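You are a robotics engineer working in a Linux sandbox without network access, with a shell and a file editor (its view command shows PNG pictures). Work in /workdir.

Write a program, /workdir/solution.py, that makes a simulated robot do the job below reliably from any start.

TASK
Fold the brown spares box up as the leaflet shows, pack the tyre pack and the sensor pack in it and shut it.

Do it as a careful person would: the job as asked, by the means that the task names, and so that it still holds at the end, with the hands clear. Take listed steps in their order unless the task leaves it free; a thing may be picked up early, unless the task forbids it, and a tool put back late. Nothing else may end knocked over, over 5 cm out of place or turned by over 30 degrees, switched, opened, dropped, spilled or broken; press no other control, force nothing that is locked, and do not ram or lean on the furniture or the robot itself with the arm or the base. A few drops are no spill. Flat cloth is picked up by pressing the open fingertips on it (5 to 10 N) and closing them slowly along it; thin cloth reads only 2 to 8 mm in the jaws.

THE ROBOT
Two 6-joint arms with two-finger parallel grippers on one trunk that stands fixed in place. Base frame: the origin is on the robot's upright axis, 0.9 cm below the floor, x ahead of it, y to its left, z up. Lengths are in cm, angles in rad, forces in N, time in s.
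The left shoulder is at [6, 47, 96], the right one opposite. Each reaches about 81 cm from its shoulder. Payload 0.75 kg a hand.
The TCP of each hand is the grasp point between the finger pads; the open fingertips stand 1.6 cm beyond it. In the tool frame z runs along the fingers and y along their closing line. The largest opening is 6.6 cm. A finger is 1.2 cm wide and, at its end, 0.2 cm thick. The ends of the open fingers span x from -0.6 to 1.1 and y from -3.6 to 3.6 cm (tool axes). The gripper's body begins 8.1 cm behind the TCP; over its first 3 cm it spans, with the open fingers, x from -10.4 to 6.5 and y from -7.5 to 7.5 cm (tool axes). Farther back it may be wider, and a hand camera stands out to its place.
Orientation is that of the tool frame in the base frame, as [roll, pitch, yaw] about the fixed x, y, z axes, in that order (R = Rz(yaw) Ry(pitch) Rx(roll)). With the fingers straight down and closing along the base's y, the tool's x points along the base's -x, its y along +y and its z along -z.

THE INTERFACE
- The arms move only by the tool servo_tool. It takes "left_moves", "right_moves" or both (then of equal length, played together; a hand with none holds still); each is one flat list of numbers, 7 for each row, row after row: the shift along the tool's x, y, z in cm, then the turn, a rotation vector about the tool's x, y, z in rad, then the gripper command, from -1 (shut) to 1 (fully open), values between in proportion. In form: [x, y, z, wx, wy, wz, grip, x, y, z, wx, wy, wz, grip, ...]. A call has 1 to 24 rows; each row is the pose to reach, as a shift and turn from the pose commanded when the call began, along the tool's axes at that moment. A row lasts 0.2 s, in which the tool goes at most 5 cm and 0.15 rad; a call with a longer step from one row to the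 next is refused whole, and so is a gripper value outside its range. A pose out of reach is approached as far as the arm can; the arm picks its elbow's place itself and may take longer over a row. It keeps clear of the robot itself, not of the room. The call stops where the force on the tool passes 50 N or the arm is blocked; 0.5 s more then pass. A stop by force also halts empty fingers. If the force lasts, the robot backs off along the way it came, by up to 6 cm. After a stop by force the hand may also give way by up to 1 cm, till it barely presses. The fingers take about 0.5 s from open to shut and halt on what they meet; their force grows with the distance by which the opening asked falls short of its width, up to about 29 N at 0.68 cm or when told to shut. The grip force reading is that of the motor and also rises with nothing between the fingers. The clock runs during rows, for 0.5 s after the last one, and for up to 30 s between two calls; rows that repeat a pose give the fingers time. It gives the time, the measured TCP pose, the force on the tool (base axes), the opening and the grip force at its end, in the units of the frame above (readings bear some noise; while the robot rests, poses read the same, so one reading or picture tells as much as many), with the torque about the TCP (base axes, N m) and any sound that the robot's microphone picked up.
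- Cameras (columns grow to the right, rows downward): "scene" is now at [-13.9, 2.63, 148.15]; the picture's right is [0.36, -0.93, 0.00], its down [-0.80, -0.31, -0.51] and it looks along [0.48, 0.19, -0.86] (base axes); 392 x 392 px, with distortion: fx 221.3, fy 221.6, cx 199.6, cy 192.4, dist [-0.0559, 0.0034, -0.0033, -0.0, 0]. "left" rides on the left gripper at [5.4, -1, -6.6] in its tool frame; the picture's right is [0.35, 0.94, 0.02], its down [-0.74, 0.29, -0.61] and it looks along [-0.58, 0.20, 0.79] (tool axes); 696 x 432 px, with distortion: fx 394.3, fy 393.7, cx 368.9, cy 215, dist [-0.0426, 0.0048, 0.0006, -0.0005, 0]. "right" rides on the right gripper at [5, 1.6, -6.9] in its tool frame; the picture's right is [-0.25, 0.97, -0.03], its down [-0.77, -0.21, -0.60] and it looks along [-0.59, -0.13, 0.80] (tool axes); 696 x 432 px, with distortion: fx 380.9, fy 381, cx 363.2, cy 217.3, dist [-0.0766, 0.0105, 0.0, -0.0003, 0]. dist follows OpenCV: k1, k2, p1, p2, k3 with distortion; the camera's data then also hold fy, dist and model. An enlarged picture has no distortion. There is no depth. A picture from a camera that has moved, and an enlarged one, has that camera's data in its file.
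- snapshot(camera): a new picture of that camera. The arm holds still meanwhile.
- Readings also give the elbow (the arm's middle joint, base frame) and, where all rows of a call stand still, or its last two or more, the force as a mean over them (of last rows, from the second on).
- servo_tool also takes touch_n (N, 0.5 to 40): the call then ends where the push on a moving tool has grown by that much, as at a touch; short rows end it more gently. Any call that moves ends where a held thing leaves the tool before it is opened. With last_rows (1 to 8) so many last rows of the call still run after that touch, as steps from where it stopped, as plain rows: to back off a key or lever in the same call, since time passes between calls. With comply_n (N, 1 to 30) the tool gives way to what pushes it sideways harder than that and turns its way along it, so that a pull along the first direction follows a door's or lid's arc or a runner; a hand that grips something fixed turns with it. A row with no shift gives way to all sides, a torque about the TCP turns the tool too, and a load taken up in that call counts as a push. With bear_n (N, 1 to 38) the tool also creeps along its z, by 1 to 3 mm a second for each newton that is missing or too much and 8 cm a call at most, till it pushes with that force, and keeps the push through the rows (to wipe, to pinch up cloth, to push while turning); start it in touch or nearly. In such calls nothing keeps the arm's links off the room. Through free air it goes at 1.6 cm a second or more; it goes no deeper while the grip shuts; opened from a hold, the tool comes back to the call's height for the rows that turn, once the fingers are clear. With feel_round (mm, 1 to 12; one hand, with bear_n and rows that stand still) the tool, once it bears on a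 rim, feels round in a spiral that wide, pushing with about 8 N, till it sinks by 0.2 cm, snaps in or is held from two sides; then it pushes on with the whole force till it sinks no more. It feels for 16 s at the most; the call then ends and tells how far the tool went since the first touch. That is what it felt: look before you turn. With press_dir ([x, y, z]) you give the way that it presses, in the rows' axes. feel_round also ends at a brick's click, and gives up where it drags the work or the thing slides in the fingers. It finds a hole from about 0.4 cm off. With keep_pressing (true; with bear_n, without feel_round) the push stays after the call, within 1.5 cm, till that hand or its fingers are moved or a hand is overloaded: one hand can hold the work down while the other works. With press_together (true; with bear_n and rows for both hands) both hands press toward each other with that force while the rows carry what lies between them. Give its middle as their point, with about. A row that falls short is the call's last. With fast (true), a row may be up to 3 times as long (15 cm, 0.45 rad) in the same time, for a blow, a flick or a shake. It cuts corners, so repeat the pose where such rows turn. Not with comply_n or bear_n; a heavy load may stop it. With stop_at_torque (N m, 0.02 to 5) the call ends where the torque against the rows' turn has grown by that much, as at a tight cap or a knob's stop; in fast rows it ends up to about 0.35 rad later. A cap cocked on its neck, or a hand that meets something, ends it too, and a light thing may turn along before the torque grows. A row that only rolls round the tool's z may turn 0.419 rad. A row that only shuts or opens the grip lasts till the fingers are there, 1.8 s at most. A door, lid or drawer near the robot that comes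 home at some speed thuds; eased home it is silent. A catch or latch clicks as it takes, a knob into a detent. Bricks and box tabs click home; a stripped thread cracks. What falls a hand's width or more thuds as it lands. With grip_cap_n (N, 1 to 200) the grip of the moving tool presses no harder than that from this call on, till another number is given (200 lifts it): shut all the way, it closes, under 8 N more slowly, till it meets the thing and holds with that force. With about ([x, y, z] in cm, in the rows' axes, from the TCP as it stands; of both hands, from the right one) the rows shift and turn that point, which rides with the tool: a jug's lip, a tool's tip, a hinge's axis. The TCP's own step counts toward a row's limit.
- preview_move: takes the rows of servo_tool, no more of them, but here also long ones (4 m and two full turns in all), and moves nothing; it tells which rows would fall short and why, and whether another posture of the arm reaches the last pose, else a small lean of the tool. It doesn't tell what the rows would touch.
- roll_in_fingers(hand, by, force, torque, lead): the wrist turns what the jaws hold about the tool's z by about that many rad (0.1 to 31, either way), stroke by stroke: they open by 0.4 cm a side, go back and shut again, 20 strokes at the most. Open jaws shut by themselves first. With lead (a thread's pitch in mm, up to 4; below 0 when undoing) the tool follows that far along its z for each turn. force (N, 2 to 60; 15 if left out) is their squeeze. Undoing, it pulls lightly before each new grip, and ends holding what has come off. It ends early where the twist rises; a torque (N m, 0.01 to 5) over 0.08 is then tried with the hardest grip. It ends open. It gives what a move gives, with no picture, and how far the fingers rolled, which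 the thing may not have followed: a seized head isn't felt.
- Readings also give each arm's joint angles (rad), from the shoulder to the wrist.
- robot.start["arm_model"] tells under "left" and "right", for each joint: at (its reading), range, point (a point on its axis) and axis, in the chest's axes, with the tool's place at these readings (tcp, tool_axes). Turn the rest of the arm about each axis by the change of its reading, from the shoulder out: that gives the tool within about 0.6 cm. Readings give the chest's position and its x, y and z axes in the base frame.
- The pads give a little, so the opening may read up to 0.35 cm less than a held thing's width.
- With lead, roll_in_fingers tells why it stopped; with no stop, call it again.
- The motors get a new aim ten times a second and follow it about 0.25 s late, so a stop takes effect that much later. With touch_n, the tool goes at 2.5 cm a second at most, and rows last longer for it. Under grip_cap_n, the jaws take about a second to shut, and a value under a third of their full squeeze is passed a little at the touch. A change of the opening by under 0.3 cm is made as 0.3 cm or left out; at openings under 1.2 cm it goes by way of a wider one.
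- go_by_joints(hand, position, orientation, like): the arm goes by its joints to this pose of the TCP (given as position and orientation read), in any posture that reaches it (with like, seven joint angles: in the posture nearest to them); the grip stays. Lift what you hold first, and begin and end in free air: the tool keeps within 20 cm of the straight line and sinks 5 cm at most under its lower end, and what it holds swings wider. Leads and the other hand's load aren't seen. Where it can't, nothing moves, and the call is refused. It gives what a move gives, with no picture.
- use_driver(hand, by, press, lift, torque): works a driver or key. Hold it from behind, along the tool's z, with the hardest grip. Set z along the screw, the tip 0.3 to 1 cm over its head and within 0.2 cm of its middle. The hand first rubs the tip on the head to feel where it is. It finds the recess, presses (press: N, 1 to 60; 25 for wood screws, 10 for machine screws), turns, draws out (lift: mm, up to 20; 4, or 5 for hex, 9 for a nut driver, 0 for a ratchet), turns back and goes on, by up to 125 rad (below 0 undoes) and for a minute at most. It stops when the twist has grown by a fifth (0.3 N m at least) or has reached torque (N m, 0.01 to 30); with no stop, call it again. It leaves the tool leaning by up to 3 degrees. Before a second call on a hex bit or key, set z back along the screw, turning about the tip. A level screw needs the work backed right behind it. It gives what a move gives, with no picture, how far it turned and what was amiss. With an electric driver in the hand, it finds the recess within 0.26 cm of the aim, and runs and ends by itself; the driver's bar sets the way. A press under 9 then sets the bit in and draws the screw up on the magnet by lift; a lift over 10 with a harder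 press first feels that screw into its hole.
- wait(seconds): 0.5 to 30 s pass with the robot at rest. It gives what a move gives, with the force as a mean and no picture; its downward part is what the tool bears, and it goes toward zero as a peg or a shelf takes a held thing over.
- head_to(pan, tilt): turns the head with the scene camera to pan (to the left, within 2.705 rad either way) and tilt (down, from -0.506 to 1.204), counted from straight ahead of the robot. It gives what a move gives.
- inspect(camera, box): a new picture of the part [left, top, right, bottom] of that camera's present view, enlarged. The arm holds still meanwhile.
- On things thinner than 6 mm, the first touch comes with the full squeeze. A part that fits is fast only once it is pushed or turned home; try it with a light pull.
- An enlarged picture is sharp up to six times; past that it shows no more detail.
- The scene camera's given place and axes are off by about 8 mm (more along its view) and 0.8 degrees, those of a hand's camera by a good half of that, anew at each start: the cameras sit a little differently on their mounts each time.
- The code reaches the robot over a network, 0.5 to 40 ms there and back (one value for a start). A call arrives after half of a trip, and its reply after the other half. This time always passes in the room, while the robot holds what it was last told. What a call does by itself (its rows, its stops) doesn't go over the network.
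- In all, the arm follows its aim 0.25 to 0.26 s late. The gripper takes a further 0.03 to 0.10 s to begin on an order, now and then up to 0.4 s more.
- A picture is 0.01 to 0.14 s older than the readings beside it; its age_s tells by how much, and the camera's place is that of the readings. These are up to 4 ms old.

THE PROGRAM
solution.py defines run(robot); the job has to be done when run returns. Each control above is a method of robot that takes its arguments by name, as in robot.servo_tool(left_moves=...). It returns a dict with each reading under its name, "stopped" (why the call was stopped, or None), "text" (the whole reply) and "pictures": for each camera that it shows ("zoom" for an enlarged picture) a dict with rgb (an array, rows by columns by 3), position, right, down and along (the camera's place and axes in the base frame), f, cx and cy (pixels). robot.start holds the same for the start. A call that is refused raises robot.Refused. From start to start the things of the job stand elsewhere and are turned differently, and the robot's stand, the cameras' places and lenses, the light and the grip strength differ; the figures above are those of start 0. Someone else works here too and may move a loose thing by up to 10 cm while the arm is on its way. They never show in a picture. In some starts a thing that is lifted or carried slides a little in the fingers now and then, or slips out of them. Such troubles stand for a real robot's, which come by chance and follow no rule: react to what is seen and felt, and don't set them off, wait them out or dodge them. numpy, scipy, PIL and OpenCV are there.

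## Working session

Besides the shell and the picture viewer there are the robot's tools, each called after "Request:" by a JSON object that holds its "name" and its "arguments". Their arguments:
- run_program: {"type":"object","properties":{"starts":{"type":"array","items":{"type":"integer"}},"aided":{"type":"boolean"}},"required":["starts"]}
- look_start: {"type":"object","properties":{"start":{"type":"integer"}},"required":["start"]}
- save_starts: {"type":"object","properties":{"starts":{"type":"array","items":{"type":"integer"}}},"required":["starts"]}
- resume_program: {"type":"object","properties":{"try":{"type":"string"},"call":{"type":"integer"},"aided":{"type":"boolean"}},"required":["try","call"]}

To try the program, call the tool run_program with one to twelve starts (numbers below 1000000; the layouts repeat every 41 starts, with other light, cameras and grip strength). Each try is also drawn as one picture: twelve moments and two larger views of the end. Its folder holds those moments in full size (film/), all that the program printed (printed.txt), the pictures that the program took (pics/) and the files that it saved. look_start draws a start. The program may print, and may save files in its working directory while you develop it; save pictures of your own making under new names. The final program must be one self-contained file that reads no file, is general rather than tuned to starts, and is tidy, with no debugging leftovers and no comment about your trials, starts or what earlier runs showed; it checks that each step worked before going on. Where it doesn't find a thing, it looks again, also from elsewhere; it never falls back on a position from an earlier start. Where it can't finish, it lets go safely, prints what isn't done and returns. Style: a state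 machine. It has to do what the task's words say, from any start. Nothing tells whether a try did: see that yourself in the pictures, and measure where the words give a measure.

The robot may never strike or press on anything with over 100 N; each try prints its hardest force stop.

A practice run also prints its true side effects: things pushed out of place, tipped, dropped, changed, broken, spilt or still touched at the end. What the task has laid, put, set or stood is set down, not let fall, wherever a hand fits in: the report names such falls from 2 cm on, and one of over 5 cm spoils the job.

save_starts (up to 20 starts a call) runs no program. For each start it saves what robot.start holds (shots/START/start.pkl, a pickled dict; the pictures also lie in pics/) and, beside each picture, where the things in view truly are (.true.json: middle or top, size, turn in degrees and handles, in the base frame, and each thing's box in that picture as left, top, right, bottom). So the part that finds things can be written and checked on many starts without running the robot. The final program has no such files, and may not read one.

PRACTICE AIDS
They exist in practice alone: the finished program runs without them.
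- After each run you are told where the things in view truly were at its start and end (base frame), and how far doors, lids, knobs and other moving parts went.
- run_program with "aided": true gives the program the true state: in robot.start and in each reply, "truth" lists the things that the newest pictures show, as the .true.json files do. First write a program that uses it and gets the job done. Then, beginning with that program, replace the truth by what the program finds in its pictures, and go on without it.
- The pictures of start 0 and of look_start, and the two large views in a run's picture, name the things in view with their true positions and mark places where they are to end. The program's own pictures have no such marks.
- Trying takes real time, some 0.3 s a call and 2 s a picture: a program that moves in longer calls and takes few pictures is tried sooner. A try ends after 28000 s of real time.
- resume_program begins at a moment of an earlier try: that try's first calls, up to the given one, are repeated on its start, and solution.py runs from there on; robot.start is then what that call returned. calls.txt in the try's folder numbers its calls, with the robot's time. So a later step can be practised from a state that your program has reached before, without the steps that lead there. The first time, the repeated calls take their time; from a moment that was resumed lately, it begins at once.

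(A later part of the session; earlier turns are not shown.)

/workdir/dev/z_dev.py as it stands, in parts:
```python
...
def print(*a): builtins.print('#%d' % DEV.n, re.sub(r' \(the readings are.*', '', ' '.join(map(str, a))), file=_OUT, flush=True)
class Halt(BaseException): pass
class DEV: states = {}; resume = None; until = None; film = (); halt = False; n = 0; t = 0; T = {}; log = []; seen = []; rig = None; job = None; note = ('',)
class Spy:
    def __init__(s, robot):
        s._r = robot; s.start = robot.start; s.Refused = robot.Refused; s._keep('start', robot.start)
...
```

Request:
{"name": "run_program", "arguments": {"starts": [88,89,90,91,92,93,94,96,98,100], "aided": true}}

```text
start 88: the program ran to its end; ended at 1201 s after 675 calls; force stops 0; side effects: none; picture: runs/129_start88/film.png
truly, at the start (base frame, cm): brown spares box middle [31.9, 16.6, 74.8], turned -5.0 degrees; tyre pack middle [42.4, -17.1, 75.6], turned -90.0 degrees; brown spares box inside top [32.0, 16.7, 74.9], turned -5.0 degrees; sensor pack middle [30.7, -13.5, 75.6], turned -113.0 degrees; brown spares box right back ear middle [44.2, 26.7, 74.8], turned to 0.0 degrees (shut 90.0, open 0.0); brown spares box back wall middle [33.0, 27.8, 74.8], turned to -0.0 degrees (shut 90.0, open 0.0); brown spares box inner wall middle [30.4, -0.6, 74.8], turned to -0.0 degrees (shut 90.0, open 0.0); brown spares box wall top middle [30.6, 2.3, 74.8], turned to -0.0 degrees (shut 90.0, open 0.0); brown spares box right lid wing middle [44.2, 38.0, 74.8], turned to 0.0 degrees (shut 90.0, open 0.0); brown spares box lid middle [34.0, 38.6, 74.8], turned to 0.0 degrees (shut 90.0, open 0.0); brown spares box right side middle [43.2, 15.5, 74.8], turned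 to -0.0 degrees (shut 90.0, open 0.0); spares box leaflet middle [64.4, 26.1, 87.9], turned -96.0 degrees; brown spares box front wall middle [30.9, 5.3, 74.8], turned to -0.0 degrees (shut 90.0, open 0.0); brown spares box left back ear middle [21.7, 28.8, 74.8], turned to 0.0 degrees (shut 90.0, open 0.0); brown spares box right front ear middle [42.2, 4.3, 74.8], turned to -0.0 degrees (shut 90.0, open 0.0); brown spares box left lid wing middle [23.8, 39.9, 74.8], turned to 0.0 degrees (shut 90.0, open 0.0)
truly, at the end (base frame, cm): brown spares box middle [39.1, -10.3, 74.8], turned 10.0 degrees; tyre pack middle [36.2, -10.8, 75.9], turned -80.0 degrees; brown spares box inside top [39.1, -10.1, 74.9], turned 10.0 degrees; sensor pack middle [42.2, -9.3, 75.9], turned -79.0 degrees; brown spares box left front ear middle [35.0, -19.5, 77.5], turned to 89.6 degrees (shut 90.0, open 0.0); brown spares box wall top middle [40.6, -18.5, 80.1], turned to 82.3 degrees (shut 90.0, open 0.0); brown spares box front wall middle [40.7, -18.8, 77.5], turned to 89.5 degrees (shut 90.0, open 0.0); brown spares box inner wall middle [40.6, -18.1, 77.6], turned to 96.9 degrees (shut 90.0, open 0.0); brown spares box lid flap middle [40.5, -17.7, 77.8], turned to 87.3 degrees (shut 90.0, open 0.0); brown spares box right front ear middle [46.3, -17.4, 77.5], turned to 89.6 degrees (shut 90.0, open 0.0); spares box leaflet middle [65.0, 26.1, 87.9], turned -95.0 degrees; brown spares box left side middle [30.6, -11.8, 77.5], turned to 89.3 degrees (shut 90.0, open 0.0); brown spares box left lid wing middle [31.2, -11.3, 78.0], turned to 96.6 degrees (shut 90.0, open 0.0)
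truly, parts that move: brown spares box right back ear turns from 90 (shut) to 0 (open) degrees: 0 at the start, -14.6 to 153.8 on the way, 89.6 at the end; brown spares box back wall turns from 90 (shut) to 0 (open) degrees: -0 at the start, -3.2 to 90.5 on the way, 87.7 at the end; brown spares box inner wall turns from 90 (shut) to 0 (open) degrees: -0 at the start, -0 to 112.8 on the way, 96.9 at the end; brown spares box wall top turns from 90 (shut) to 0 (open) degrees: -0 at the start, -0 to 101.5 on the way, 82.3 at the end; brown spares box right lid wing turns from 90 (shut) to 0 (open) degrees: 0 at the start, 0 to 165.5 on the way, 98.1 at the end; brown spares box lid turns from 90 (shut) to 0 (open) degrees: 0 at the start, 0 to 92.5 on the way, 92.5 at the end; brown spares box right side turns from 90 (shut) to 0 (open) degrees: -0 at the start, -0 to 141.7 on the way, 89.3 at the end; brown spares box front wall turns from 90 (shut) to 0 (open) degrees: -0 at the start, -0 to 91.1 on the way, 89.5 at the end

start 89: the program ran to its end; ended at 638 s after 432 calls; force stops 0; side effects: none; picture: runs/129_start89/film.png
truly, at the start (base frame, cm): brown spares box middle [35.3, 15.5, 74.2], turned 11.0 degrees; tyre pack middle [34.1, -19.6, 74.9], turned 132.0 degrees; brown spares box inside top [35.2, 15.7, 74.4], turned 11.0 degrees; sensor pack middle [41.0, -7.2, 75.0], turned -6.0 degrees; brown spares box right side middle [46.4, 17.6, 74.2], turned to -0.0 degrees (shut 90.0, open 0.0); brown spares box back wall middle [33.1, 26.6, 74.2], turned to -0.0 degrees (shut 90.0, open 0.0); brown spares box right back ear middle [44.3, 28.6, 74.2], turned to 0.0 degrees (shut 90.0, open 0.0); spares box leaflet middle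 [61.4, 24.3, 87.4], turned -74.0 degrees; brown spares box front wall middle [37.4, 4.4, 74.2], turned to -0.0 degrees (shut 90.0, open 0.0); brown spares box left side middle [24.1, 13.4, 74.2], turned to -0.0 degrees (shut 90.0, open 0.0); brown spares box right front ear middle [48.5, 6.5, 74.2], turned to -0.0 degrees (shut 90.0, open 0.0); brown spares box left back ear middle [22.1, 24.4, 74.2], turned to 0.0 degrees (shut 90.0, open 0.0); brown spares box lid middle [31.1, 37.2, 74.2], turned to 0.0 degrees (shut 90.0, open 0.0); brown spares box right lid wing middle [41.2, 39.5, 74.2], turned to 0.0 degrees (shut 90.0, open 0.0); brown spares box wall top middle [37.9, 1.4, 74.2], turned to -0.0 degrees (shut 90.0, open 0.0); brown spares box left front ear middle [26.2, 2.3, 74.2], turned to -0.0 degrees (shut 90.0, open 0.0)
truly, at the end (base frame, cm): brown spares box middle [40.9, -14.5, 74.2], turned 28.0 degrees; tyre pack middle [60.6, -36.2, 74.9], turned 11.0 degrees; brown spares box inside top [40.8, -14.3, 74.4], turned 28.0 degrees; sensor pack middle [29.5, -38.6, 75.0], turned 20.0 degrees; brown spares box left front ear middle [36.2, -29.7, 74.3], turned to 0.1 degrees (shut 90.0, open 0.0); brown spares box inner wall middle [49.0, -29.7, 74.2], turned to 0.2 degrees (shut 90.0, open 0.0); brown spares box wall top middle [47.6, -27.1, 74.2], turned to -0.3 degrees (shut 90.0, open 0.0); brown spares box front wall middle [46.2, -24.5, 74.2], turned to 0.0 degrees (shut 90.0, open 0.0); brown spares box left side middle [30.9, -19.8, 74.3], turned to 0.3 degrees (shut 90.0, open 0.0); spares box leaflet middle [61.4, 24.3, 87.4], turned -74.0 degrees; brown spares box lid flap middle [25.7, 14.1, 75.1], turned to 21.6 degrees (shut 90.0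, open 0.0)
truly, parts that move: brown spares box right side turns from 90 (shut) to 0 (open) degrees: -0 at the start, -0 to 0.1 on the way, 0 at the end; brown spares box back wall turns from 90 (shut) to 0 (open) degrees: -0 at the start, -0 to -0 on the way, -0 at the end; brown spares box right back ear turns from 90 (shut) to 0 (open) degrees: 0 at the start, -0.1 to 0 on the way, 0 at the end; brown spares box front wall turns from 90 (shut) to 0 (open) degrees: -0 at the start, -0 to 0.2 on the way, 0 at the end; brown spares box left side turns from 90 (shut) to 0 (open) degrees: -0 at the start, -0 to 0.4 on the way, 0.3 at the end; brown spares box right front ear turns from 90 (shut) to 0 (open) degrees: -0 at the start, -0 to 0.1 on the way, 0 at the end; brown spares box left back ear turns from 90 (shut) to 0 (open) degrees: 0 at the start, 0 to 0.1 on the way, 0.1 at the end; brown spares box lid turns from 90 (shut) to 0 (open) degrees: 0 at the start, 0 to 0.1 on the way, 0 at the end

start 90: the program ran to its end; ended at 1271 s after 729 calls; force stops 0; side effects: none; picture: runs/129_start90/film.png
truly, at the start (base frame, cm): brown spares box middle [35.6, 9.8, 74.6], turned -29.0 degrees; tyre pack middle [33.0, -24.8, 75.4], turned -146.0 degrees; brown spares box inside top [35.7, 10.0, 74.8], turned -29.0 degrees; sensor pack middle [36.4, -14.9, 75.4], turned -180.0 degrees; brown spares box left side middle [25.7, 15.4, 74.6], turned to -0.0 degrees (shut 90.0, open 0.0); brown spares box front wall middle [30.1, -0.1, 74.6], turned to -0.0 degrees (shut 90.0, open 0.0); brown spares box back wall middle [41.1, 19.7, 74.6], turned to -0.0 degrees (shut 90.0, open 0.0); brown spares box right side middle [45.5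, 4.3, 74.6], turned to -0.0 degrees (shut 90.0, open 0.0); brown spares box wall top middle [28.6, -2.7, 74.6], turned to -0.0 degrees (shut 90.0, open 0.0); brown spares box left back ear middle [31.2, 25.2, 74.6], turned to 0.0 degrees (shut 90.0, open 0.0); brown spares box right front ear middle [40.0, -5.5, 74.6], turned to -0.0 degrees (shut 90.0, open 0.0); brown spares box inner wall middle [27.2, -5.2, 74.6], turned to -0.0 degrees (shut 90.0, open 0.0); brown spares box right back ear middle [50.9, 14.1, 74.6], turned to 0.0 degrees (shut 90.0, open 0.0); brown spares box lid middle [46.4, 29.1, 74.6], turned to 0.0 degrees (shut 90.0, open 0.0); brown spares box left lid wing middle [37.6, 34.5, 74.6], turned to 0.0 degrees (shut 90.0, open 0.0); brown spares box right lid wing middle [55.5, 24.4, 74.6], turned to 0.0 degrees (shut 90.0, open 0.0)
truly, at the end (base frame, cm): brown spares box middle [38.2, -0.1, 74.6], turned -13.0 degrees; brown spares box inside top [38.2, 0.1, 74.8], turned -13.0 degrees
truly, parts that move: brown spares box left side turns from 90 (shut) to 0 (open) degrees: -0 at the start, -0 to 144.9 on the way, 89.2 at the end; brown spares box front wall turns from 90 (shut) to 0 (open) degrees: -0 at the start, -0 to 92 on the way, 89.5 at the end; brown spares box back wall turns from 90 (shut) to 0 (open) degrees: -0 at the start, -2.9 to 90.5 on the way, 90.3 at the end; brown spares box right side turns from 90 (shut) to 0 (open) degrees: -0 at the start, -0 to 142 on the way, 89.2 at the end; brown spares box wall top turns from 90 (shut) to 0 (open) degrees: -0 at the start, -0 to 99.5 on the way, 87.5 at the end; brown spares box left back ear turns from 90 (shut) to 0 (open) degrees: 0 at the start, -24.1 to 154.8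 on the way, 89.8 at the end; brown spares box right front ear turns from 90 (shut) to 0 (open) degrees: -0 at the start, -16 to 139.1 on the way, 89.6 at the end; brown spares box inner wall turns from 90 (shut) to 0 (open) degrees: -0 at the start, -0 to 111.6 on the way, 91.7 at the end

start 91: the program ran to its end; ended at 1048 s after 592 calls; force stops 0; side effects: none; picture: runs/129_start91/film.png
truly, at the start (base frame, cm): brown spares box middle [38.7, 4.1, 74.6], turned 15.0 degrees; tyre pack middle [52.1, -16.0, 75.3], turned 43.0 degrees; brown spares box inside top [38.6, 4.3, 74.7], turned 15.0 degrees; sensor pack middle [45.8, -27.7, 75.4], turned 82.0 degrees; brown spares box left side middle [27.7, 1.3, 74.6], turned to -0.0 degrees (shut 90.0, open 0.0); brown spares box left back ear middle [24.9, 12.2, 74.6], turned to 0.0 degrees (shut 90.0, open 0.0); brown spares box left front ear middle [30.6, -9.6, 74.6], turned to -0.0 degrees (shut 90.0, open 0.0); brown spares box back wall middle [35.8, 15.1, 74.6], turned to -0.0 degrees (shut 90.0, open 0.0); brown spares box inner wall middle [43.0, -12.6, 74.6], turned to -0.0 degrees (shut 90.0, open 0.0); brown spares box wall top middle [42.3, -9.7, 74.6], turned to -0.0 degrees (shut 90.0, open 0.0); brown spares box front wall middle [41.5, -6.8, 74.6], turned to -0.0 degrees (shut 90.0, open 0.0); brown spares box left lid wing middle [23.1, 23.3, 74.6], turned to 0.0 degrees (shut 90.0, open 0.0); brown spares box lid middle [33.1, 25.5, 74.6], turned to 0.0 degrees (shut 90.0, open 0.0); brown spares box right side middle [49.6, 7.0, 74.6], turned to 0.0 degrees (shut 90.0, open 0.0); brown spares box right back ear middle [46.8, 17.9, 74.6], turned to 0.0 degrees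 (shut 90.0, open 0.0); brown spares box right front ear middle [52.5, -3.9, 74.6], turned to -0.0 degrees (shut 90.0, open 0.0)
truly, at the end (base frame, cm): brown spares box middle [40.8, -8.4, 74.6], turned 6.0 degrees; tyre pack middle [35.0, -32.9, 75.3], turned -15.0 degrees; brown spares box inside top [40.8, -8.2, 74.7], turned 6.0 degrees; sensor pack middle [50.4, -38.4, 75.4], turned 32.0 degrees; brown spares box lid flap middle [37.8, 21.9, 83.0], turned to 0.8 degrees (shut 90.0, open 0.0); brown spares box inner wall middle [42.2, -22.7, 79.3], turned to 1.4 degrees (shut 90.0, open 0.0); brown spares box wall top middle [42.2, -22.2, 76.4], turned to 63.5 degrees (shut 90.0, open 0.0); brown spares box left front ear middle [35.4, -17.5, 77.7], turned to 85.2 degrees (shut 90.0, open 0.0); brown spares box front wall middle [41.9, -19.6, 75.3], turned to 15.5 degrees (shut 90.0, open 0.0); spares box leaflet middle [63.8, 29.7, 87.7], turned -82.0 degrees; brown spares box lid middle [38.7, 12.8, 78.3], turned to 26.8 degrees (shut 90.0, open 0.0); brown spares box left lid wing middle [28.6, 11.8, 78.9], turned to 16.1 degrees (shut 90.0, open 0.0); brown spares box right front ear middle [48.0, -16.5, 77.8], turned to 80.6 degrees (shut 90.0, open 0.0); brown spares box right lid wing middle [48.9, 13.9, 78.8], turned to 12.1 degrees (shut 90.0, open 0.0)
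truly, parts that move: brown spares box left side turns from 90 (shut) to 0 (open) degrees: -0 at the start, -0 to 146 on the way, 79.1 at the end; brown spares box left back ear turns from 90 (shut) to 0 (open) degrees: 0 at the start, -27.1 to 154.3 on the way, 89.8 at the end; brown spares box left front ear turns from 90 (shut) to 0 (open) degrees: -0 at the start, -27.1 to 146.7 on the way, 85.2 at the end; brown spares box back wall turns from 90 (shut) to 0 (open) degrees: -0 at the start, -1.6 to 5.8 on the way, -0 at the end; brown spares box inner wall turns from 90 (shut) to 0 (open) degrees: -0 at the start, -4.3 to 14.2 on the way, 1.4 at the end; brown spares box wall top turns from 90 (shut) to 0 (open) degrees: -0 at the start, -0 to 108.8 on the way, 63.5 at the end; brown spares box front wall turns from 90 (shut) to 0 (open) degrees: -0 at the start, -0.1 to 43.7 on the way, 15.5 at the end; brown spares box left lid wing turns from 90 (shut) to 0 (open) degrees: 0 at the start, 0 to 35.6 on the way, 16.1 at the end

start 92: the program ran to its end; ended at 698 s after 440 calls; force stops 1, the hardest at 56 N; side effects: none; picture: runs/129_start92/film.png
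truly, at the start (base frame, cm): brown spares box middle [27.5, 10.9, 73.6], turned 4.0 degrees; tyre pack middle [39.8, -25.6, 74.3], turned -67.0 degrees; brown spares box inside top [27.5, 11.1, 73.7], turned 4.0 degrees; sensor pack middle [52.7, -5.4, 74.4], turned 99.0 degrees; brown spares box right side middle [38.8, 11.8, 73.6], turned to -0.0 degrees (shut 90.0, open 0.0); brown spares box right front ear middle [39.6, 0.5, 73.6], turned to -0.0 degrees (shut 90.0, open 0.0); brown spares box front wall middle [28.4, -0.4, 73.6], turned to -0.0 degrees (shut 90.0, open 0.0); brown spares box wall top middle [28.6, -3.4, 73.6], turned to -0.0 degrees (shut 90.0, open 0.0); brown spares box inner wall middle [28.8, -6.3, 73.6], turned to -0.0 degrees (shut 90.0, open 0.0); brown spares box right back ear middle [37.9, 23.0, 73.6], turned to 0.0 degrees (shut 90.0, open 0.0); brown spares box back wall middle [26.7, 22.2, 73.6], turned to -0.0 degrees (shut 90.0, open 0.0); spares box leaflet middle [59.6, 25.7, 86.7], turned -85.0 degrees; brown spares box right lid wing middle [36.1, 34.1, 73.6], turned to 0.0 degrees (shut 90.0, open 0.0); brown spares box lid middle [25.9, 33.0, 73.6], turned to 0.0 degrees (shut 90.0, open 0.0)
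truly, at the end (base frame, cm): brown spares box middle [36.6, -2.6, 73.6], turned 13.0 degrees; tyre pack middle [28.3, -39.7, 74.3], turned -162.0 degrees; brown spares box inside top [36.5, -2.4, 73.7], turned 13.0 degrees; sensor pack middle [60.2, -32.5, 74.4], turned 15.0 degrees; brown spares box lid flap middle [29.6, 26.8, 82.2], turned to 15.4 degrees (shut 90.0, open 0.0); brown spares box right lid wing middle [41.6, 20.8, 77.4], turned to 1.2 degrees (shut 90.0, open 0.0); brown spares box lid middle [31.6, 18.1, 77.2], turned to 26.4 degrees (shut 90.0, open 0.0); spares box leaflet middle [59.6, 25.7, 86.7], turned -85.0 degrees; brown spares box inner wall middle [40.6, -19.4, 73.6], turned to 0.0 degrees (shut 90.0, open 0.0); brown spares box left lid wing middle [21.6, 16.1, 77.3], turned to 0.1 degrees (shut 90.0, open 0.0); brown spares box left front ear middle [28.2, -16.1, 73.6], turned to 0.8 degrees (shut 90.0, open 0.0); brown spares box wall top middle [39.9, -16.5, 73.6], turned to 0.0 degrees (shut 90.0, open 0.0)
truly, parts that move: brown spares box right side turns from 90 (shut) to 0 (open) degrees: -0 at the start, -0 to 56.2 on the way, 29.7 at the end; brown spares box right front ear turns from 90 (shut) to 0 (open) degrees: -0 at the start, -0 to 3.2 on the way, 1.2 at the end; brown spares box front wall turns from 90 (shut) to 0 (open) degrees: -0 at the start, -0 to 1.7 on the way, 0.7 at the end; brown spares box wall top turns from 90 (shut) to 0 (open) degrees: -0 at the start, -0 to -0 on the way, 0 at the end; brown spares box inner wall turns from 90 (shut) to 0 (open) degrees: -0 at the start, -0 to -0 on the way, 0 at the end; brown spares box right back ear turns from 90 (shut) to 0 (open) degrees: 0 at the start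, 0 to 0.8 on the way, 0.7 at the end; brown spares box back wall turns from 90 (shut) to 0 (open) degrees: -0 at the start, -0.3 to 2.5 on the way, -0.3 at the end; brown spares box right lid wing turns from 90 (shut) to 0 (open) degrees: 0 at the start, 0 to 8.9 on the way, 1.2 at the end

start 93: the program ran to its end; ended at 1111 s after 616 calls; force stops 0; side effects: none; picture: runs/129_start93/film.png
truly, at the start (base frame, cm): brown spares box middle [37.3, 11.6, 74.1], turned 26.0 degrees; tyre pack middle [38.8, -24.8, 74.9], turned 79.0 degrees; brown spares box inside top [37.3, 11.7, 74.3], turned 26.0 degrees; sensor pack middle [53.3, -13.0, 74.9], turned -177.0 degrees; brown spares box left side middle [27.2, 6.6, 74.1], turned to -0.0 degrees (shut 90.0, open 0.0); brown spares box back wall middle [32.3, 21.7, 74.1], turned to -0.0 degrees (shut 90.0, open 0.0); brown spares box left back ear middle [22.2, 16.7, 74.1], turned to 0.0 degrees (shut 90.0, open 0.0); brown spares box front wall middle [42.3, 1.4, 74.1], turned to -0.0 degrees (shut 90.0, open 0.0); brown spares box right side middle [47.5, 16.6, 74.1], turned to 0.0 degrees (shut 90.0, open 0.0); brown spares box left front ear middle [32.2, -3.5, 74.1], turned to -0.0 degrees (shut 90.0, open 0.0); brown spares box right back ear middle [42.5, 26.6, 74.1], turned to 0.0 degrees (shut 90.0, open 0.0); brown spares box wall top middle [43.7, -1.3, 74.1], turned to -0.0 degrees (shut 90.0, open 0.0); brown spares box lid middle [27.6, 31.4, 74.1], turned to 0.0 degrees (shut 90.0, open 0.0); brown spares box inner wall middle [45.0, -3.9, 74.1], turned to -0.0 degrees (shut 90.0, open 0.0); brown spares box right front ear middle [52.4, 6.5, 74.1], turned to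 -0.0 degrees (shut 90.0, open 0.0); brown spares box right lid wing middle [36.6, 36.3, 74.1], turned to 0.0 degrees (shut 90.0, open 0.0)
truly, at the end (base frame, cm): brown spares box middle [41.4, -7.4, 74.1], turned 2.0 degrees; tyre pack middle [38.1, -7.2, 75.2], turned 91.0 degrees; brown spares box inside top [41.4, -7.3, 74.3], turned 2.0 degrees; brown spares box wall top middle [41.8, -15.8, 79.5], turned to 82.3 degrees (shut 90.0, open 0.0); brown spares box left front ear middle [36.0, -16.0, 76.8], turned to 89.6 degrees (shut 90.0, open 0.0); brown spares box front wall middle [41.8, -16.1, 76.8], turned to 89.5 degrees (shut 90.0, open 0.0); brown spares box inner wall middle [41.7, -15.4, 76.9], turned to 96.9 degrees (shut 90.0, open 0.0); brown spares box lid flap middle [41.7, -15.0, 77.4], turned to 88.6 degrees (shut 90.0, open 0.0); brown spares box right front ear middle [47.5, -15.5, 76.8], turned to 89.6 degrees (shut 90.0, open 0.0)
truly, parts that move: brown spares box left side turns from 90 (shut) to 0 (open) degrees: -0 at the start, -0 to 144.9 on the way, 89.2 at the end; brown spares box back wall turns from 90 (shut) to 0 (open) degrees: -0 at the start, -2.8 to 90.5 on the way, 88.2 at the end; brown spares box left back ear turns from 90 (shut) to 0 (open) degrees: 0 at the start, -24.2 to 154.1 on the way, 89.5 at the end; brown spares box front wall turns from 90 (shut) to 0 (open) degrees: -0 at the start, -0 to 91.6 on the way, 89.5 at the end; brown spares box right side turns from 90 (shut) to 0 (open) degrees: 0 at the start, 0 to 142.7 on the way, 89.2 at the end; brown spares box left front ear turns from 90 (shut) to 0 (open) degrees: -0 at the start, -24.2 to 148.8 on the way, 89.6 at the end; brown spares box right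 back ear turns from 90 (shut) to 0 (open) degrees: 0 at the start, -17.9 to 154.6 on the way, 90.5 at the end; brown spares box wall top turns from 90 (shut) to 0 (open) degrees: -0 at the start, -0 to 100.8 on the way, 82.3 at the end

start 94: the program ran to its end; ended at 1237 s after 687 calls; force stops 0; side effects: none; picture: runs/129_start94/film.png
truly, at the start (base frame, cm): brown spares box middle [49.3, 21.4, 73.3], turned -15.0 degrees; tyre pack middle [47.6, -21.9, 74.0], turned 15.0 degrees; brown spares box inside top [49.3, 21.6, 73.4], turned -15.0 degrees; sensor pack middle [34.5, -0.1, 74.0], turned 176.0 degrees; brown spares box back wall middle [52.2, 32.4, 73.3], turned to -0.0 degrees (shut 90.0, open 0.0); brown spares box left back ear middle [41.3, 35.2, 73.3], turned to 0.0 degrees (shut 90.0, open 0.0); brown spares box lid middle [55.0, 42.8, 73.3], turned to 0.0 degrees (shut 90.0, open 0.0); brown spares box left lid wing middle [45.2, 45.8, 73.3], turned to 0.0 degrees (shut 90.0, open 0.0); brown spares box inner wall middle [44.8, 4.7, 73.3], turned to -0.0 degrees (shut 90.0, open 0.0); brown spares box wall top middle [45.6, 7.6, 73.3], turned to -0.0 degrees (shut 90.0, open 0.0); brown spares box left side middle [38.3, 24.3, 73.3], turned to -0.0 degrees (shut 90.0, open 0.0); brown spares box right back ear middle [63.1, 29.4, 73.3], turned to 0.0 degrees (shut 90.0, open 0.0); brown spares box left front ear middle [35.4, 13.5, 73.3], turned to -0.0 degrees (shut 90.0, open 0.0); brown spares box right lid wing middle [65.0, 40.5, 73.3], turned to 0.0 degrees (shut 90.0, open 0.0); brown spares box front wall middle [46.3, 10.5, 73.3], turned to -0.0 degrees (shut 90.0, open 0.0); brown spares box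 lid flap middle [57.6, 52.8, 73.3], turned to 0.0 degrees (shut 90.0, open 0.0)
truly, at the end (base frame, cm): brown spares box middle [38.8, -7.6, 73.3], turned -5.0 degrees; tyre pack middle [36.0, -7.6, 74.3], turned 84.0 degrees; brown spares box inside top [38.8, -7.4, 73.4], turned -5.0 degrees; sensor pack middle [42.0, -8.2, 74.3], turned -95.0 degrees; brown spares box wall top middle [38.1, -15.9, 78.6], turned to 89.4 degrees (shut 90.0, open 0.0); brown spares box front wall middle [38.1, -16.2, 76.0], turned to 89.5 degrees (shut 90.0, open 0.0); brown spares box left front ear middle [32.4, -15.4, 76.0], turned to 89.6 degrees (shut 90.0, open 0.0); brown spares box inner wall middle [38.2, -15.5, 76.0], turned to 89.8 degrees (shut 90.0, open 0.0); brown spares box lid flap middle [38.2, -15.2, 76.4], turned to 89.7 degrees (shut 90.0, open 0.0); brown spares box right front ear middle [43.9, -16.4, 76.0], turned to 89.6 degrees (shut 90.0, open 0.0)
truly, parts that move: brown spares box back wall turns from 90 (shut) to 0 (open) degrees: -0 at the start, -2.3 to 90.5 on the way, 89.6 at the end; brown spares box left back ear turns from 90 (shut) to 0 (open) degrees: 0 at the start, -27.9 to 155.4 on the way, 90.2 at the end; brown spares box lid turns from 90 (shut) to 0 (open) degrees: 0 at the start, 0 to 90.3 on the way, 90.3 at the end; brown spares box left lid wing turns from 90 (shut) to 0 (open) degrees: 0 at the start, 0 to 156.7 on the way, 93 at the end; brown spares box inner wall turns from 90 (shut) to 0 (open) degrees: -0 at the start, -0 to 109 on the way, 89.8 at the end; brown spares box wall top turns from 90 (shut) to 0 (open) degrees: -0 at the start, -0 to 104.2 on the way, 89.4 at the end; brown spares box left side turns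 from 90 (shut) to 0 (open) degrees: -0 at the start, -0 to 146.5 on the way, 89.3 at the end; brown spares box right back ear turns from 90 (shut) to 0 (open) degrees: 0 at the start, -23.1 to 151 on the way, 89.6 at the end

start 96: the program ran to its end; ended at 1275 s after 729 calls; force stops 1, the hardest at 50 N; side effects: none; picture: runs/129_start96/film.png
truly, at the start (base frame, cm): brown spares box middle [35.5, 11.8, 73.5], turned -8.0 degrees; tyre pack middle [54.0, -3.7, 74.2], turned 147.0 degrees; brown spares box inside top [35.6, 11.9, 73.6], turned -8.0 degrees; sensor pack middle [29.5, -18.6, 74.2], turned -178.0 degrees; brown spares box right side middle [46.8, 10.2, 73.5], turned to -0.0 degrees (shut 90.0, open 0.0); brown spares box back wall middle [37.1, 23.0, 73.5], turned to -0.0 degrees (shut 90.0, open 0.0); brown spares box right back ear middle [48.3, 21.3, 73.5], turned to 0.0 degrees (shut 90.0, open 0.0); brown spares box front wall middle [34.0, 0.6, 73.5], turned to -0.0 degrees (shut 90.0, open 0.0); brown spares box left side middle [24.3, 13.4, 73.5], turned to -0.0 degrees (shut 90.0, open 0.0); brown spares box right front ear middle [45.2, -0.9, 73.5], turned to -0.0 degrees (shut 90.0, open 0.0); brown spares box wall top middle [33.6, -2.4, 73.5], turned to -0.0 degrees (shut 90.0, open 0.0); brown spares box left back ear middle [25.9, 24.5, 73.5], turned to 0.0 degrees (shut 90.0, open 0.0); brown spares box inner wall middle [33.1, -5.3, 73.5], turned to -0.0 degrees (shut 90.0, open 0.0); brown spares box lid middle [38.6, 33.7, 73.5], turned to 0.0 degrees (shut 90.0, open 0.0); brown spares box left front ear middle [22.8, 2.2, 73.5], turned to -0.0 degrees (shut 90.0, open 0.0); brown spares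 box right lid wing middle [48.8, 32.6, 73.5], turned to 0.0 degrees (shut 90.0, open 0.0)
truly, at the end (base frame, cm): brown spares box middle [35.6, -11.9, 73.5], turned 4.0 degrees; tyre pack middle [33.0, -12.4, 74.5], turned -86.0 degrees; brown spares box inside top [35.5, -11.8, 73.6], turned 4.0 degrees; brown spares box wall top middle [36.2, -20.3, 78.8], turned to 87.5 degrees (shut 90.0, open 0.0); brown spares box left front ear middle [30.5, -20.7, 76.2], turned to 89.6 degrees (shut 90.0, open 0.0); brown spares box front wall middle [36.2, -20.6, 76.1], turned to 89.5 degrees (shut 90.0, open 0.0); brown spares box inner wall middle [36.2, -19.9, 76.2], turned to 91.7 degrees (shut 90.0, open 0.0); brown spares box right front ear middle [41.9, -19.8, 76.2], turned to 89.6 degrees (shut 90.0, open 0.0); brown spares box lid middle [35.5, -11.4, 78.8], turned to 90.5 degrees (shut 90.0, open 0.0); brown spares box left lid wing middle [27.7, -12.3, 76.7], turned to 97.9 degrees (shut 90.0, open 0.0); brown spares box left side middle [26.9, -12.6, 76.1], turned to 89.2 degrees (shut 90.0, open 0.0)
truly, parts that move: brown spares box right side turns from 90 (shut) to 0 (open) degrees: -0 at the start, -0 to 145.8 on the way, 89.2 at the end; brown spares box back wall turns from 90 (shut) to 0 (open) degrees: -0 at the start, -3.1 to 90.5 on the way, 89.7 at the end; brown spares box right back ear turns from 90 (shut) to 0 (open) degrees: 0 at the start, -26.7 to 155.8 on the way, 91.3 at the end; brown spares box front wall turns from 90 (shut) to 0 (open) degrees: -0 at the start, -0 to 92.3 on the way, 89.5 at the end; brown spares box left side turns from 90 (shut) to 0 (open) degrees: -0 at the start, -0 to 145.2 on the way, 89.2 at the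 end; brown spares box right front ear turns from 90 (shut) to 0 (open) degrees: -0 at the start, -26.7 to 139 on the way, 89.6 at the end; brown spares box wall top turns from 90 (shut) to 0 (open) degrees: -0 at the start, -0 to 100 on the way, 87.5 at the end; brown spares box left back ear turns from 90 (shut) to 0 (open) degrees: 0 at the start, -25 to 153.5 on the way, 89.6 at the end

start 98: the program ran to its end; ended at 1249 s after 685 calls; force stops 0; side effects: none; picture: runs/129_start98/film.png
truly, at the start (base frame, cm): brown spares box middle [31.4, 7.1, 73.5], turned 5.0 degrees; tyre pack middle [24.4, -21.5, 74.2], turned 13.0 degrees; brown spares box inside top [31.4, 7.3, 73.6], turned 5.0 degrees; sensor pack middle [49.6, -15.2, 74.3], turned 137.0 degrees; brown spares box right side middle [42.7, 8.1, 73.5], turned to -0.0 degrees (shut 90.0, open 0.0); brown spares box back wall middle [30.4, 18.4, 73.5], turned to -0.0 degrees (shut 90.0, open 0.0); brown spares box right back ear middle [41.7, 19.4, 73.5], turned to 0.0 degrees (shut 90.0, open 0.0); brown spares box front wall middle [32.5, -4.2, 73.5], turned to -0.0 degrees (shut 90.0, open 0.0); brown spares box left side middle [20.2, 6.1, 73.5], turned to -0.0 degrees (shut 90.0, open 0.0); brown spares box right front ear middle [43.7, -3.1, 73.5], turned to -0.0 degrees (shut 90.0, open 0.0); brown spares box wall top middle [32.8, -7.2, 73.5], turned to -0.0 degrees (shut 90.0, open 0.0); brown spares box lid middle [29.4, 29.1, 73.5], turned to 0.0 degrees (shut 90.0, open 0.0); brown spares box left front ear middle [21.2, -5.1, 73.5], turned to -0.0 degrees (shut 90.0, open 0.0); brown spares box inner wall middle [33.0, -10.1, 73.5], turned to -0.0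 degrees (shut 90.0, open 0.0); brown spares box right lid wing middle [39.6, 30.4, 73.5], turned to 0.0 degrees (shut 90.0, open 0.0); spares box leaflet middle [65.9, 17.7, 86.6], turned -90.0 degrees
truly, at the end (base frame, cm): brown spares box middle [40.5, -7.8, 73.5], turned 5.0 degrees; brown spares box wall top middle [41.3, -16.1, 78.8], turned to 83.7 degrees (shut 90.0, open 0.0); brown spares box front wall middle [41.3, -16.4, 76.2], turned to 89.5 degrees (shut 90.0, open 0.0); brown spares box inner wall middle [41.3, -15.7, 76.3], turned to 95.5 degrees (shut 90.0, open 0.0); brown spares box lid flap middle [41.2, -15.3, 76.6], turned to 87.5 degrees (shut 90.0, open 0.0)
truly, parts that move: brown spares box right side turns from 90 (shut) to 0 (open) degrees: -0 at the start, -0 to 140.2 on the way, 89.3 at the end; brown spares box back wall turns from 90 (shut) to 0 (open) degrees: -0 at the start, -3.1 to 90.5 on the way, 87.6 at the end; brown spares box right back ear turns from 90 (shut) to 0 (open) degrees: 0 at the start, -11.6 to 154.7 on the way, 89.5 at the end; brown spares box front wall turns from 90 (shut) to 0 (open) degrees: -0 at the start, -0.1 to 91.4 on the way, 89.5 at the end; brown spares box left side turns from 90 (shut) to 0 (open) degrees: -0 at the start, -0 to 144.5 on the way, 89.3 at the end; brown spares box right front ear turns from 90 (shut) to 0 (open) degrees: -0 at the start, -11.6 to 139.2 on the way, 89.6 at the end; brown spares box wall top turns from 90 (shut) to 0 (open) degrees: -0 at the start, -0 to 105 on the way, 83.7 at the end; brown spares box lid turns from 90 (shut) to 0 (open) degrees: 0 at the start, 0 to 92.2 on the way, 92.2 at the end

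start 100: the program ran to its end; ended at 994 s after 526 calls; force stops 0; side effects: none; picture: runs/129_start100/film.png
truly, at the start (base frame, cm): brown spares box middle [39.9, 3.3, 74.7], turned 6.0 degrees; tyre pack middle [34.4, -36.0, 75.5], turned -93.0 degrees; brown spares box inside top [39.8, 3.5, 74.9], turned 6.0 degrees; sensor pack middle [40.4, -24.4, 75.4], turned 104.0 degrees; brown spares box left side middle [28.6, 2.2, 74.7], turned to 0.0 degrees (shut 90.0, open 0.0); brown spares box front wall middle [41.0, -7.9, 74.7], turned to -0.0 degrees (shut 90.0, open 0.0); brown spares box left front ear middle [29.8, -9.0, 74.7], turned to -0.0 degrees (shut 90.0, open 0.0); brown spares box back wall middle [38.7, 14.6, 74.7], turned to -0.0 degrees (shut 90.0, open 0.0); brown spares box left back ear middle [27.5, 13.4, 74.7], turned to 0.0 degrees (shut 90.0, open 0.0); brown spares box wall top middle [41.3, -10.9, 74.7], turned to -0.0 degrees (shut 90.0, open 0.0); brown spares box right side middle [51.1, 4.5, 74.7], turned to -0.0 degrees (shut 90.0, open 0.0); brown spares box inner wall middle [41.6, -13.8, 74.7], turned to -0.0 degrees (shut 90.0, open 0.0); brown spares box right front ear middle [52.2, -6.7, 74.7], turned to -0.0 degrees (shut 90.0, open 0.0); brown spares box right back ear middle [50.0, 15.7, 74.7], turned to 0.0 degrees (shut 90.0, open 0.0); brown spares box lid middle [37.6, 25.4, 74.7], turned to 0.0 degrees (shut 90.0, open 0.0); brown spares box left lid wing middle [27.4, 24.7, 74.7], turned to 0.0 degrees (shut 90.0, open 0.0)
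truly, at the end (base frame, cm): brown spares box middle [39.1, -1.9, 74.7], turned 0.0 degrees; brown spares box inside top [39.1, -1.7, 74.9], turned 0.0 degrees; sensor pack middle [42.3, -1.8, 75.7], turned 90.0 degrees
truly, parts that move: brown spares box left side turns from 90 (shut) to 0 (open) degrees: 0 at the start, 0 to 145.6 on the way, 89.2 at the end; brown spares box front wall turns from 90 (shut) to 0 (open) degrees: -0 at the start, -0 to 91.4 on the way, 89.5 at the end; brown spares box left front ear turns from 90 (shut) to 0 (open) degrees: -0 at the start, -26 to 148.1 on the way, 89.6 at the end; brown spares box back wall turns from 90 (shut) to 0 (open) degrees: -0 at the start, -2.2 to 90.5 on the way, 89.2 at the end; brown spares box left back ear turns from 90 (shut) to 0 (open) degrees: 0 at the start, -26 to 155 on the way, 89.6 at the end; brown spares box wall top turns from 90 (shut) to 0 (open) degrees: -0 at the start, -0 to 104 on the way, 82.5 at the end; brown spares box right side turns from 90 (shut) to 0 (open) degrees: -0 at the start, -0 to 143.3 on the way, 89.2 at the end; brown spares box inner wall turns from 90 (shut) to 0 (open) degrees: -0 at the start, -0 to 107.3 on the way, 96.7 at the end
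```

```bash
cd /workdir; dev/o 10 0 >/dev/null; cat > dev/z <<'EOF'
#!/usr/bin/env python3
# z glob: one-line summaries of dev runs
import re,sys,glob
for d in sorted(glob.glob('/workdir/runs/'+sys.argv[1]+'*')):
    o=[]
    for l in open(d+'/out.txt'):
        l=l.strip()
        if '>' in l:
            s=l.split('> ')[-1]
            s=re.sub(r'shift.*','sh',s); s=re.sub(r'(clear|pack) (.).*',lambda m:m[1][0]+m[2],s)
            s=''.join(w[0] for w in s.split()) if ' ' in s else s
            o.append(s)
        elif 'MSG' in l: o.append('!'+re.sub(r'.*heard: |[\[\]\' ]','',l)[:40])
        elif not re.search(r' (cal|leaflet) ',l): o.append('{'+l[:110]+'}')
    print(d.split('/')[-1],' '.join(o))
EOF
chmod +x dev/z; dev/z 129
```

```text
129_start100 cs {#89 clear: the sensor pack has moved} cs sh lid fsl sh nsl fs ns nbe fbe nfe ffe fwl front roll !click,click nw fw lid sh bwl flap bw pt ps shut {#526 The box is folded, packed and shut.} NF {#526 sim 991 real 929 cpu 75}
129_start88 ct cs sh cs ct6- sh lid fsl nsl fs sh ns nbe fbe nfe ffe fwl front roll !click,click sh nw fw nbe sh lid bwl flap bw pt ps shut {#675 The box is folded, packed and shut.} NF {#675 sim 1198 real 1124 cpu 93}
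129_start89 ct cs sh sh sh {#155 shift: stopped in row 18 (right hand): the arm was blocked (hand on something outside); the commanded pos} sh sh sh ct6- lid sh sh sh sh lid sh sh sh sh lid sh {#432 Stopped, because "shift" was tried too often. Not done: lid, far side lift, near side lift, far side, nea} {#432 sim 637 real 585 cpu 58}
129_start90 ct cs {#103 clear: the sensor pack has moved} cs sh sh ct3- sh lid fsl sh nsl fs ns nbe fbe ct cs sh nfe ffe fwl front roll lock lock lock !click,click nw fw sh lid bwl flap bw pt ps shut {#729 The box is folded, packed and shut.} NF {#729 sim 1268 real 1172 cpu 106}
129_start91 cs ct sh ct3- lid fsl sh nsl fs ns nbe fbe nfe ffe fwl front ct ct ct sh front front front fwl front fwl front front {#592 Stopped, because "front" was tried too often. Not done: front, roll, lock, near wing, far wing, back wall} {#592 sim 1046 real 979 cpu 87}
129_start92 ct cs sh {#120 shift: stopped in row 16 (left hand): the force on the tool passed its limit at 56 N} sh {#133 shift: stopped in row 18 (right hand): the arm was blocked (hand on something outside); the commanded pos} sh {#148 shift: stopped in row 17 (right hand): the arm was blocked (hand on something outside); the commanded pos} sh {#163 shift: stopped in row 18 (right hand): the arm was blocked (hand on something outside); the commanded pos} sh {#178 shift: stopped in row 19 (right hand): the arm was blocked (hand on something outside); the commanded pos} sh {#193 shift: stopped in row 18 (right hand): the arm was blocked (hand on something outside); the commanded pos} sh {#208 shift: stopped in row 18 (right hand): the arm was blocked (hand on something outside); the commanded pos} sh {#223 shift: stopped in row 19 (right hand): the arm was blocked (hand on something outside); the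 commanded pos} sh {#238 shift: stopped in row 18 (right hand): the arm was blocked (hand on something outside); the commanded pos} sh {#253 shift: stopped in row 19 (right hand): the arm was blocked (hand on something outside); the commanded pos} sh {#268 shift: stopped in row 19 (right hand): the arm was blocked (hand on something outside); the commanded pos} sh {#283 shift: stopped in row 21 (right hand): the arm was blocked (hand on something outside); the commanded pos} sh {#298 shift: stopped in row 17 (right hand): the arm was blocked (hand on something outside); the commanded pos} sh {#314 shift: stopped in row 1 (right hand): the arm was blocked (hand on something outside); the commanded pose} ct2- lid fsl sh {#440 Stopped, because "shift" was tried too often. Not done: near side lift, far side, near side, near back ea} {#440 sim 696 real 590 cpu 54}
129_start93 ct cs sh ct2- lid fsl sh nsl fs ns nbe fbe nfe ffe fwl front roll !click,click nbe nw fw lid bwl flap bw pt ps shut {#616 The box is folded, packed and shut.} NF {#616 sim 1108 real 1032 cpu 88}
129_start94 ct cs sh sh ct5- lid fsl nsl fs ns nbe sh fbe nfe ffe fwl front roll lock lock lock lock lock !click,click nw fw lid bwl flap bw pt ps shut {#687 The box is folded, packed and shut.} NF {#687 sim 1234 real 1149 cpu 100}
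129_start96 cs ct sh cs ct sh sh ct5- lid sh fsl sh nsl !#330MSG"lefthandoutofreach,approachedasf fs sh ns nbe fbe nfe ffe fwl front roll lock !click,click sh nw {#554 fold: stopped in row 17 (left hand): the force on the tool passed its limit at 50 N} nw fw sh lid bwl flap bw pt ps shut {#729 The box is folded, packed and shut.} NF {#729 sim 1272 real 1152 cpu 102}
129_start98 ct {#87 clear: the tyre pack has moved} ct cs sh ct3- lid fsl sh nsl fs ns nbe fbe nfe ffe fwl front front fwl {#440 fold: the box has moved} fwl roll !click,click nw sh fw nbe lid bwl flap bw pt ps shut {#685 The box is folded, packed and shut.} NF {#685 sim 1246 real 1158 cpu 99}
```

```bash
cd /workdir; for n in 89 92; do cut -c1-150 runs/129_start$n/out.txt | sed 's/(hand on something.*//' | head -32; done; grep -n "front" runs/129_start91/out.txt runs/129_start98/out.txt | grep -v ear | cut -c1-140; grep -h -B1 "> roll" runs/129_*/out.txt | grep roll
```

```text
#80 cal [0.22 0.42 0.11 0.51]
#80 leaflet [53. 23.] 16
#85 at 35.5 15.9 11 > clear t[ 35. -19.]
#100 > clear s[41. -7.]
#115 > shift 41 -16 18
#127 at 36.1 12.3 11 > shift 41 -16 18
#146 at 37.7 2.3 23 > shift 41 -16 18
#155 shift: stopped in row 18 (right hand): the arm was blocked 
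#164 at 40.4 -7.8 30 > shift 41 -16 18
#182 at 41.3 -12.9 30 > shift 41 -16 18
#197 at 41.3 -13.4 29 > shift 41 -16 18
#212 at 41.2 -13.7 28 > calibrate t[ 61. -35.]
#289 cal [0.69 0.31 0.26 0.49]
#289 leaflet [53. 22.] 16
#292 > lid
#312 FL=0(6) > shift 41 -16 18
#322 > shift 41 -16 18
#332 > shift 41 -16 18
#342 > shift 41 -16 18
#352 > lid
#372 FL=0(21) > shift 41 -16 18
#382 > shift 41 -16 18
#392 > shift 41 -16 18
#402 > shift 41 -16 18
#412 > lid
#432 > shift 41 -16 18
#432 Stopped, because "shift" was tried too often. Not done: lid, far side lift, near side lift, far side, near side, near back ear, far back ear, nea
#432 sim 637 real 585 cpu 58
#80 cal [-0.28  0.06  0.02  0.26]
#80 leaflet [50. 25.] 4
#85 at 27.4 10.9 5 > clear t[ 40. -25.]
#100 > clear s[52. -5.]
#115 > shift 40 -16 18
#120 shift: stopped in row 16 (left hand): the force on the tool passed its limit at 56 N
#125 > shift 40 -16 18
#133 shift: stopped in row 18 (right hand): the arm was blocked 
#140 at 27.6 10.4 5 > shift 40 -16 18
#148 shift: stopped in row 17 (right hand): the arm was blocked 
#155 at 28.1 10.0 6 > shift 40 -16 18
#163 shift: stopped in row 18 (right hand): the arm was blocked 
#170 at 28.4 9.6 6 > shift 40 -16 18
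#178 shift: stopped in row 19 (right hand): the arm was blocked 
#185 at 28.7 9.0 7 > shift 40 -16 18
#193 shift: stopped in row 18 (right hand): the arm was blocked 
#200 at 29.0 8.4 7 > shift 40 -16 18
#208 shift: stopped in row 18 (right hand): the arm was blocked 
#215 at 29.4 7.6 8 > shift 40 -16 18
#223 shift: stopped in row 19 (right hand): the arm was blocked 
#230 at 29.8 6.9 8 > shift 40 -16 18
#238 shift: stopped in row 18 (right hand): the arm was blocked 
#245 at 30.3 6.0 9 > shift 40 -16 18
#253 shift: stopped in row 19 (right hand): the arm was blocked 
#260 at 30.9 5.0 9 > shift 40 -16 18
#268 shift: stopped in row 19 (right hand): the arm was blocked 
#275 at 31.7 3.6 10 > shift 40 -16 18
#283 shift: stopped in row 21 (right hand): the arm was blocked 
#290 at 33.0 1.5 10 > shift 40 -16 18
#298 shift: stopped in row 17 (right hand): the arm was blocked 
#305 at 33.3 1.0 10 > shift 40 -16 18
#314 shift: stopped in row 1 (right hand): the arm was blocked 
runs/129_start91/out.txt:19:#370 fF=82 > front wall lift
runs/129_start91/out.txt:20:#389 FW=12(16) at 42.0 -13.6 5 > front
runs/129_start91/out.txt:25:#461 LID=30 at 39.7 -7.9 5 > front
runs/129_start91/out.txt:26:#480 FW=12 WT=62(56) at 40.0 -7.9 6 > front
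runs/129_start91/out.txt:27:#499 > front
runs/129_start91/out.txt:28:#518 WT=68(63) > front wall lift
runs/129_start91/out.txt:29:#536 FW=13(19) WT=58(50) LID=27 > front
runs/129_start91/out.txt:30:#555 WT=69(64) > front wall lift
runs/129_start91/out.txt:31:#573 WT=57(51) > front
runs/129_start91/out.txt:32:#592 WT=68(64) > front
runs/129_start98/out.txt:21:#379 fF=82 > front wall lift
runs/129_start98/out.txt:22:#398 FW=17 > front
runs/129_start98/out.txt:23:#417 FW=12(17) WT=65(58) > front
runs/129_start98/out.txt:24:#436 > front wall lift
runs/129_start98/out.txt:26:#446 FW=3(8) WT=52(48) at 43.2 -12.7 5 > front wall lift
#325 WT=63 > roll
#444 WT=62(58) > roll
#486 WT=61(56) > roll
#409 FW=13(17) WT=64(57) > roll
#429 FW=14(19) WT=66(60) > roll
#489 WT=62(57) > roll
#465 FW=14(19) > roll
```

```bash
cd /workdir; cat src/b_arm.py | sed -n 60,170p
```

```text
def posture_margins(hand, tips, R):
    """Roughly how many cm a run of poses stays from full stretch, limits and a straight wrist.

    The run goes along the last axis of the poses. The margins are for the plain wrist, then for
    the flipped one.
    """
    plain, spare = solve_arm(hand, tips, R)
    common = np.minimum.reduce([spare - 0.6, 25 * (2.7 - plain[..., 2]), 15 * (plain[..., 4] - 0.1)])
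    margins = []
    for joints in (plain, with_wrist_flipped(plain)):
        to_limit = np.minimum(joints - JOINT_LOW, JOINT_HIGH - joints).min(-1)
        wraps = np.ptp(joints, axis=-2).max(-1) > 4.5
        margins.append(np.minimum(common, 25 * (to_limit - 0.08)).min(-1) - 20 * wraps)
    return np.array(margins)


def weight_torques(tool, points, axes):
    top, elbow, wrist = points[0], points[2], points[3]
    masses = [(1, (top + elbow) / 2, 0.8), (2, elbow + 0.35 * (wrist - elbow), 0.35),
              (3, elbow + 0.8 * (wrist - elbow), 0.45), (4, wrist + tool.R @ vec(0, 0, 4), 0.2),
              (5, wrist + tool.R @ vec(-1.5, 0, 9), 0.6)]
    torques = np.zeros(6)
    for joint, centre, kg in masses:
        torques[:joint + 1] -= np.cross(axes, centre - points)[:joint + 1, 2] * kg * 0.0981
    return torques


def attitude(heading, tilt, bank=0):
    """Fingers down with their tips leading toward `heading` by `tilt`, and to its left by `bank`.

    The jaws close across the heading.
    """
    return turn(EZ, heading) @ turn(EX, bank) @ turn(EY, 180 - tilt)


def tip_drop(R):
    """How far the lowest corner of a leaning fingertip lies under its middle."""
    return 0.45 * abs(R[2, 0]) + 0.2 * abs(R[2, 1])


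@dataclass(frozen=True)
class Key:
    """A key pose: the point between the fingertips, the tool's axes, its opening and its push."""
    p: np.ndarray
    R: np.ndarray
    opening: float = 0.0
    push: np.ndarray = field(default_factory=lambda: np.zeros(3))

    def placed(self, frame):
        return Key(frame(self.p), frame.R @ self.R, self.opening, frame.R @ self.push)

    def pushing(self, *push):
        return replace(self, push=vec(*push))

    def opened(self, opening):
        return Key(self.p, self.R, opening)

    def raised_to(self, height):
        return Key(vec(*self.p[:2], height), self.R, self.opening)

    def toward(self, other, part):
        return Key(self.p + part * (other.p - self.p),
                   self.R @ rotation(part * rotvec(self.R.T @ other.R)),
                   self.opening + part * (other.opening - self.opening),
                   self.push + part * (other.push - self.push))


def stacked(keys):
    return np.array([key.p for key in keys]), np.array([key.R for key in keys])


class Arm:
    """One arm's calibration, and the commands that bring its true fingertips to a key pose."""

    def __init__(self, hand):
        self.hand = hand
        self.zero_errors = np.zeros(6)
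        self.camera_error = np.zeros(6)
        self.read_joints = self.aimed_joints = self.commanded = self.key = None
        self.friction_side = np.zeros(6)
        self.flipped = False

    def tool(self):
        return links(self.hand, self.read_joints + self.zero_errors)[0]

    def choose_wrist(self, keys):
        plain, flipped = posture_margins(self.hand, *stacked(keys))
        self.flipped = plain < min(flipped, 2.5)

    def joints_for(self, key):
        joints, spare = solve_arm(self.hand, key.p, key.R)
        joints = (with_wrist_flipped(joints) if self.flipped else joints) - self.zero_errors
        if spare <= 0 or (joints < JOINT_LOW).any() or (joints > JOINT_HIGH).any():
            raise Trouble(f'the {self.hand} hand cannot reach {key.p.round(1)}')
        return joints

    def command_for(self, key, push_change=np.zeros(3)):
        """The tool pose to ask for, so that weight, friction and push leave the tips at `key`."""
        joints = self.joints_for(key)
        tool, points, axes = links(self.hand, joints)
        levers = np.cross(axes, tool(FINGERTIP) - points) / 100
        drive = ((joints - self.aimed_joints) / np.radians(0.08)
                 + levers @ push_change / JOINT_REVERSAL_TORQUE)
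        self.friction_side = np.clip(self.friction_side + drive, -1, 1)
        self.aimed_joints = joints
        return links(self.hand, joints - JOINT_SAG * weight_torques(tool, points, axes)
                     + JOINT_LAG * self.friction_side + JOINT_GIVE * (levers @ key.push))[0]
```

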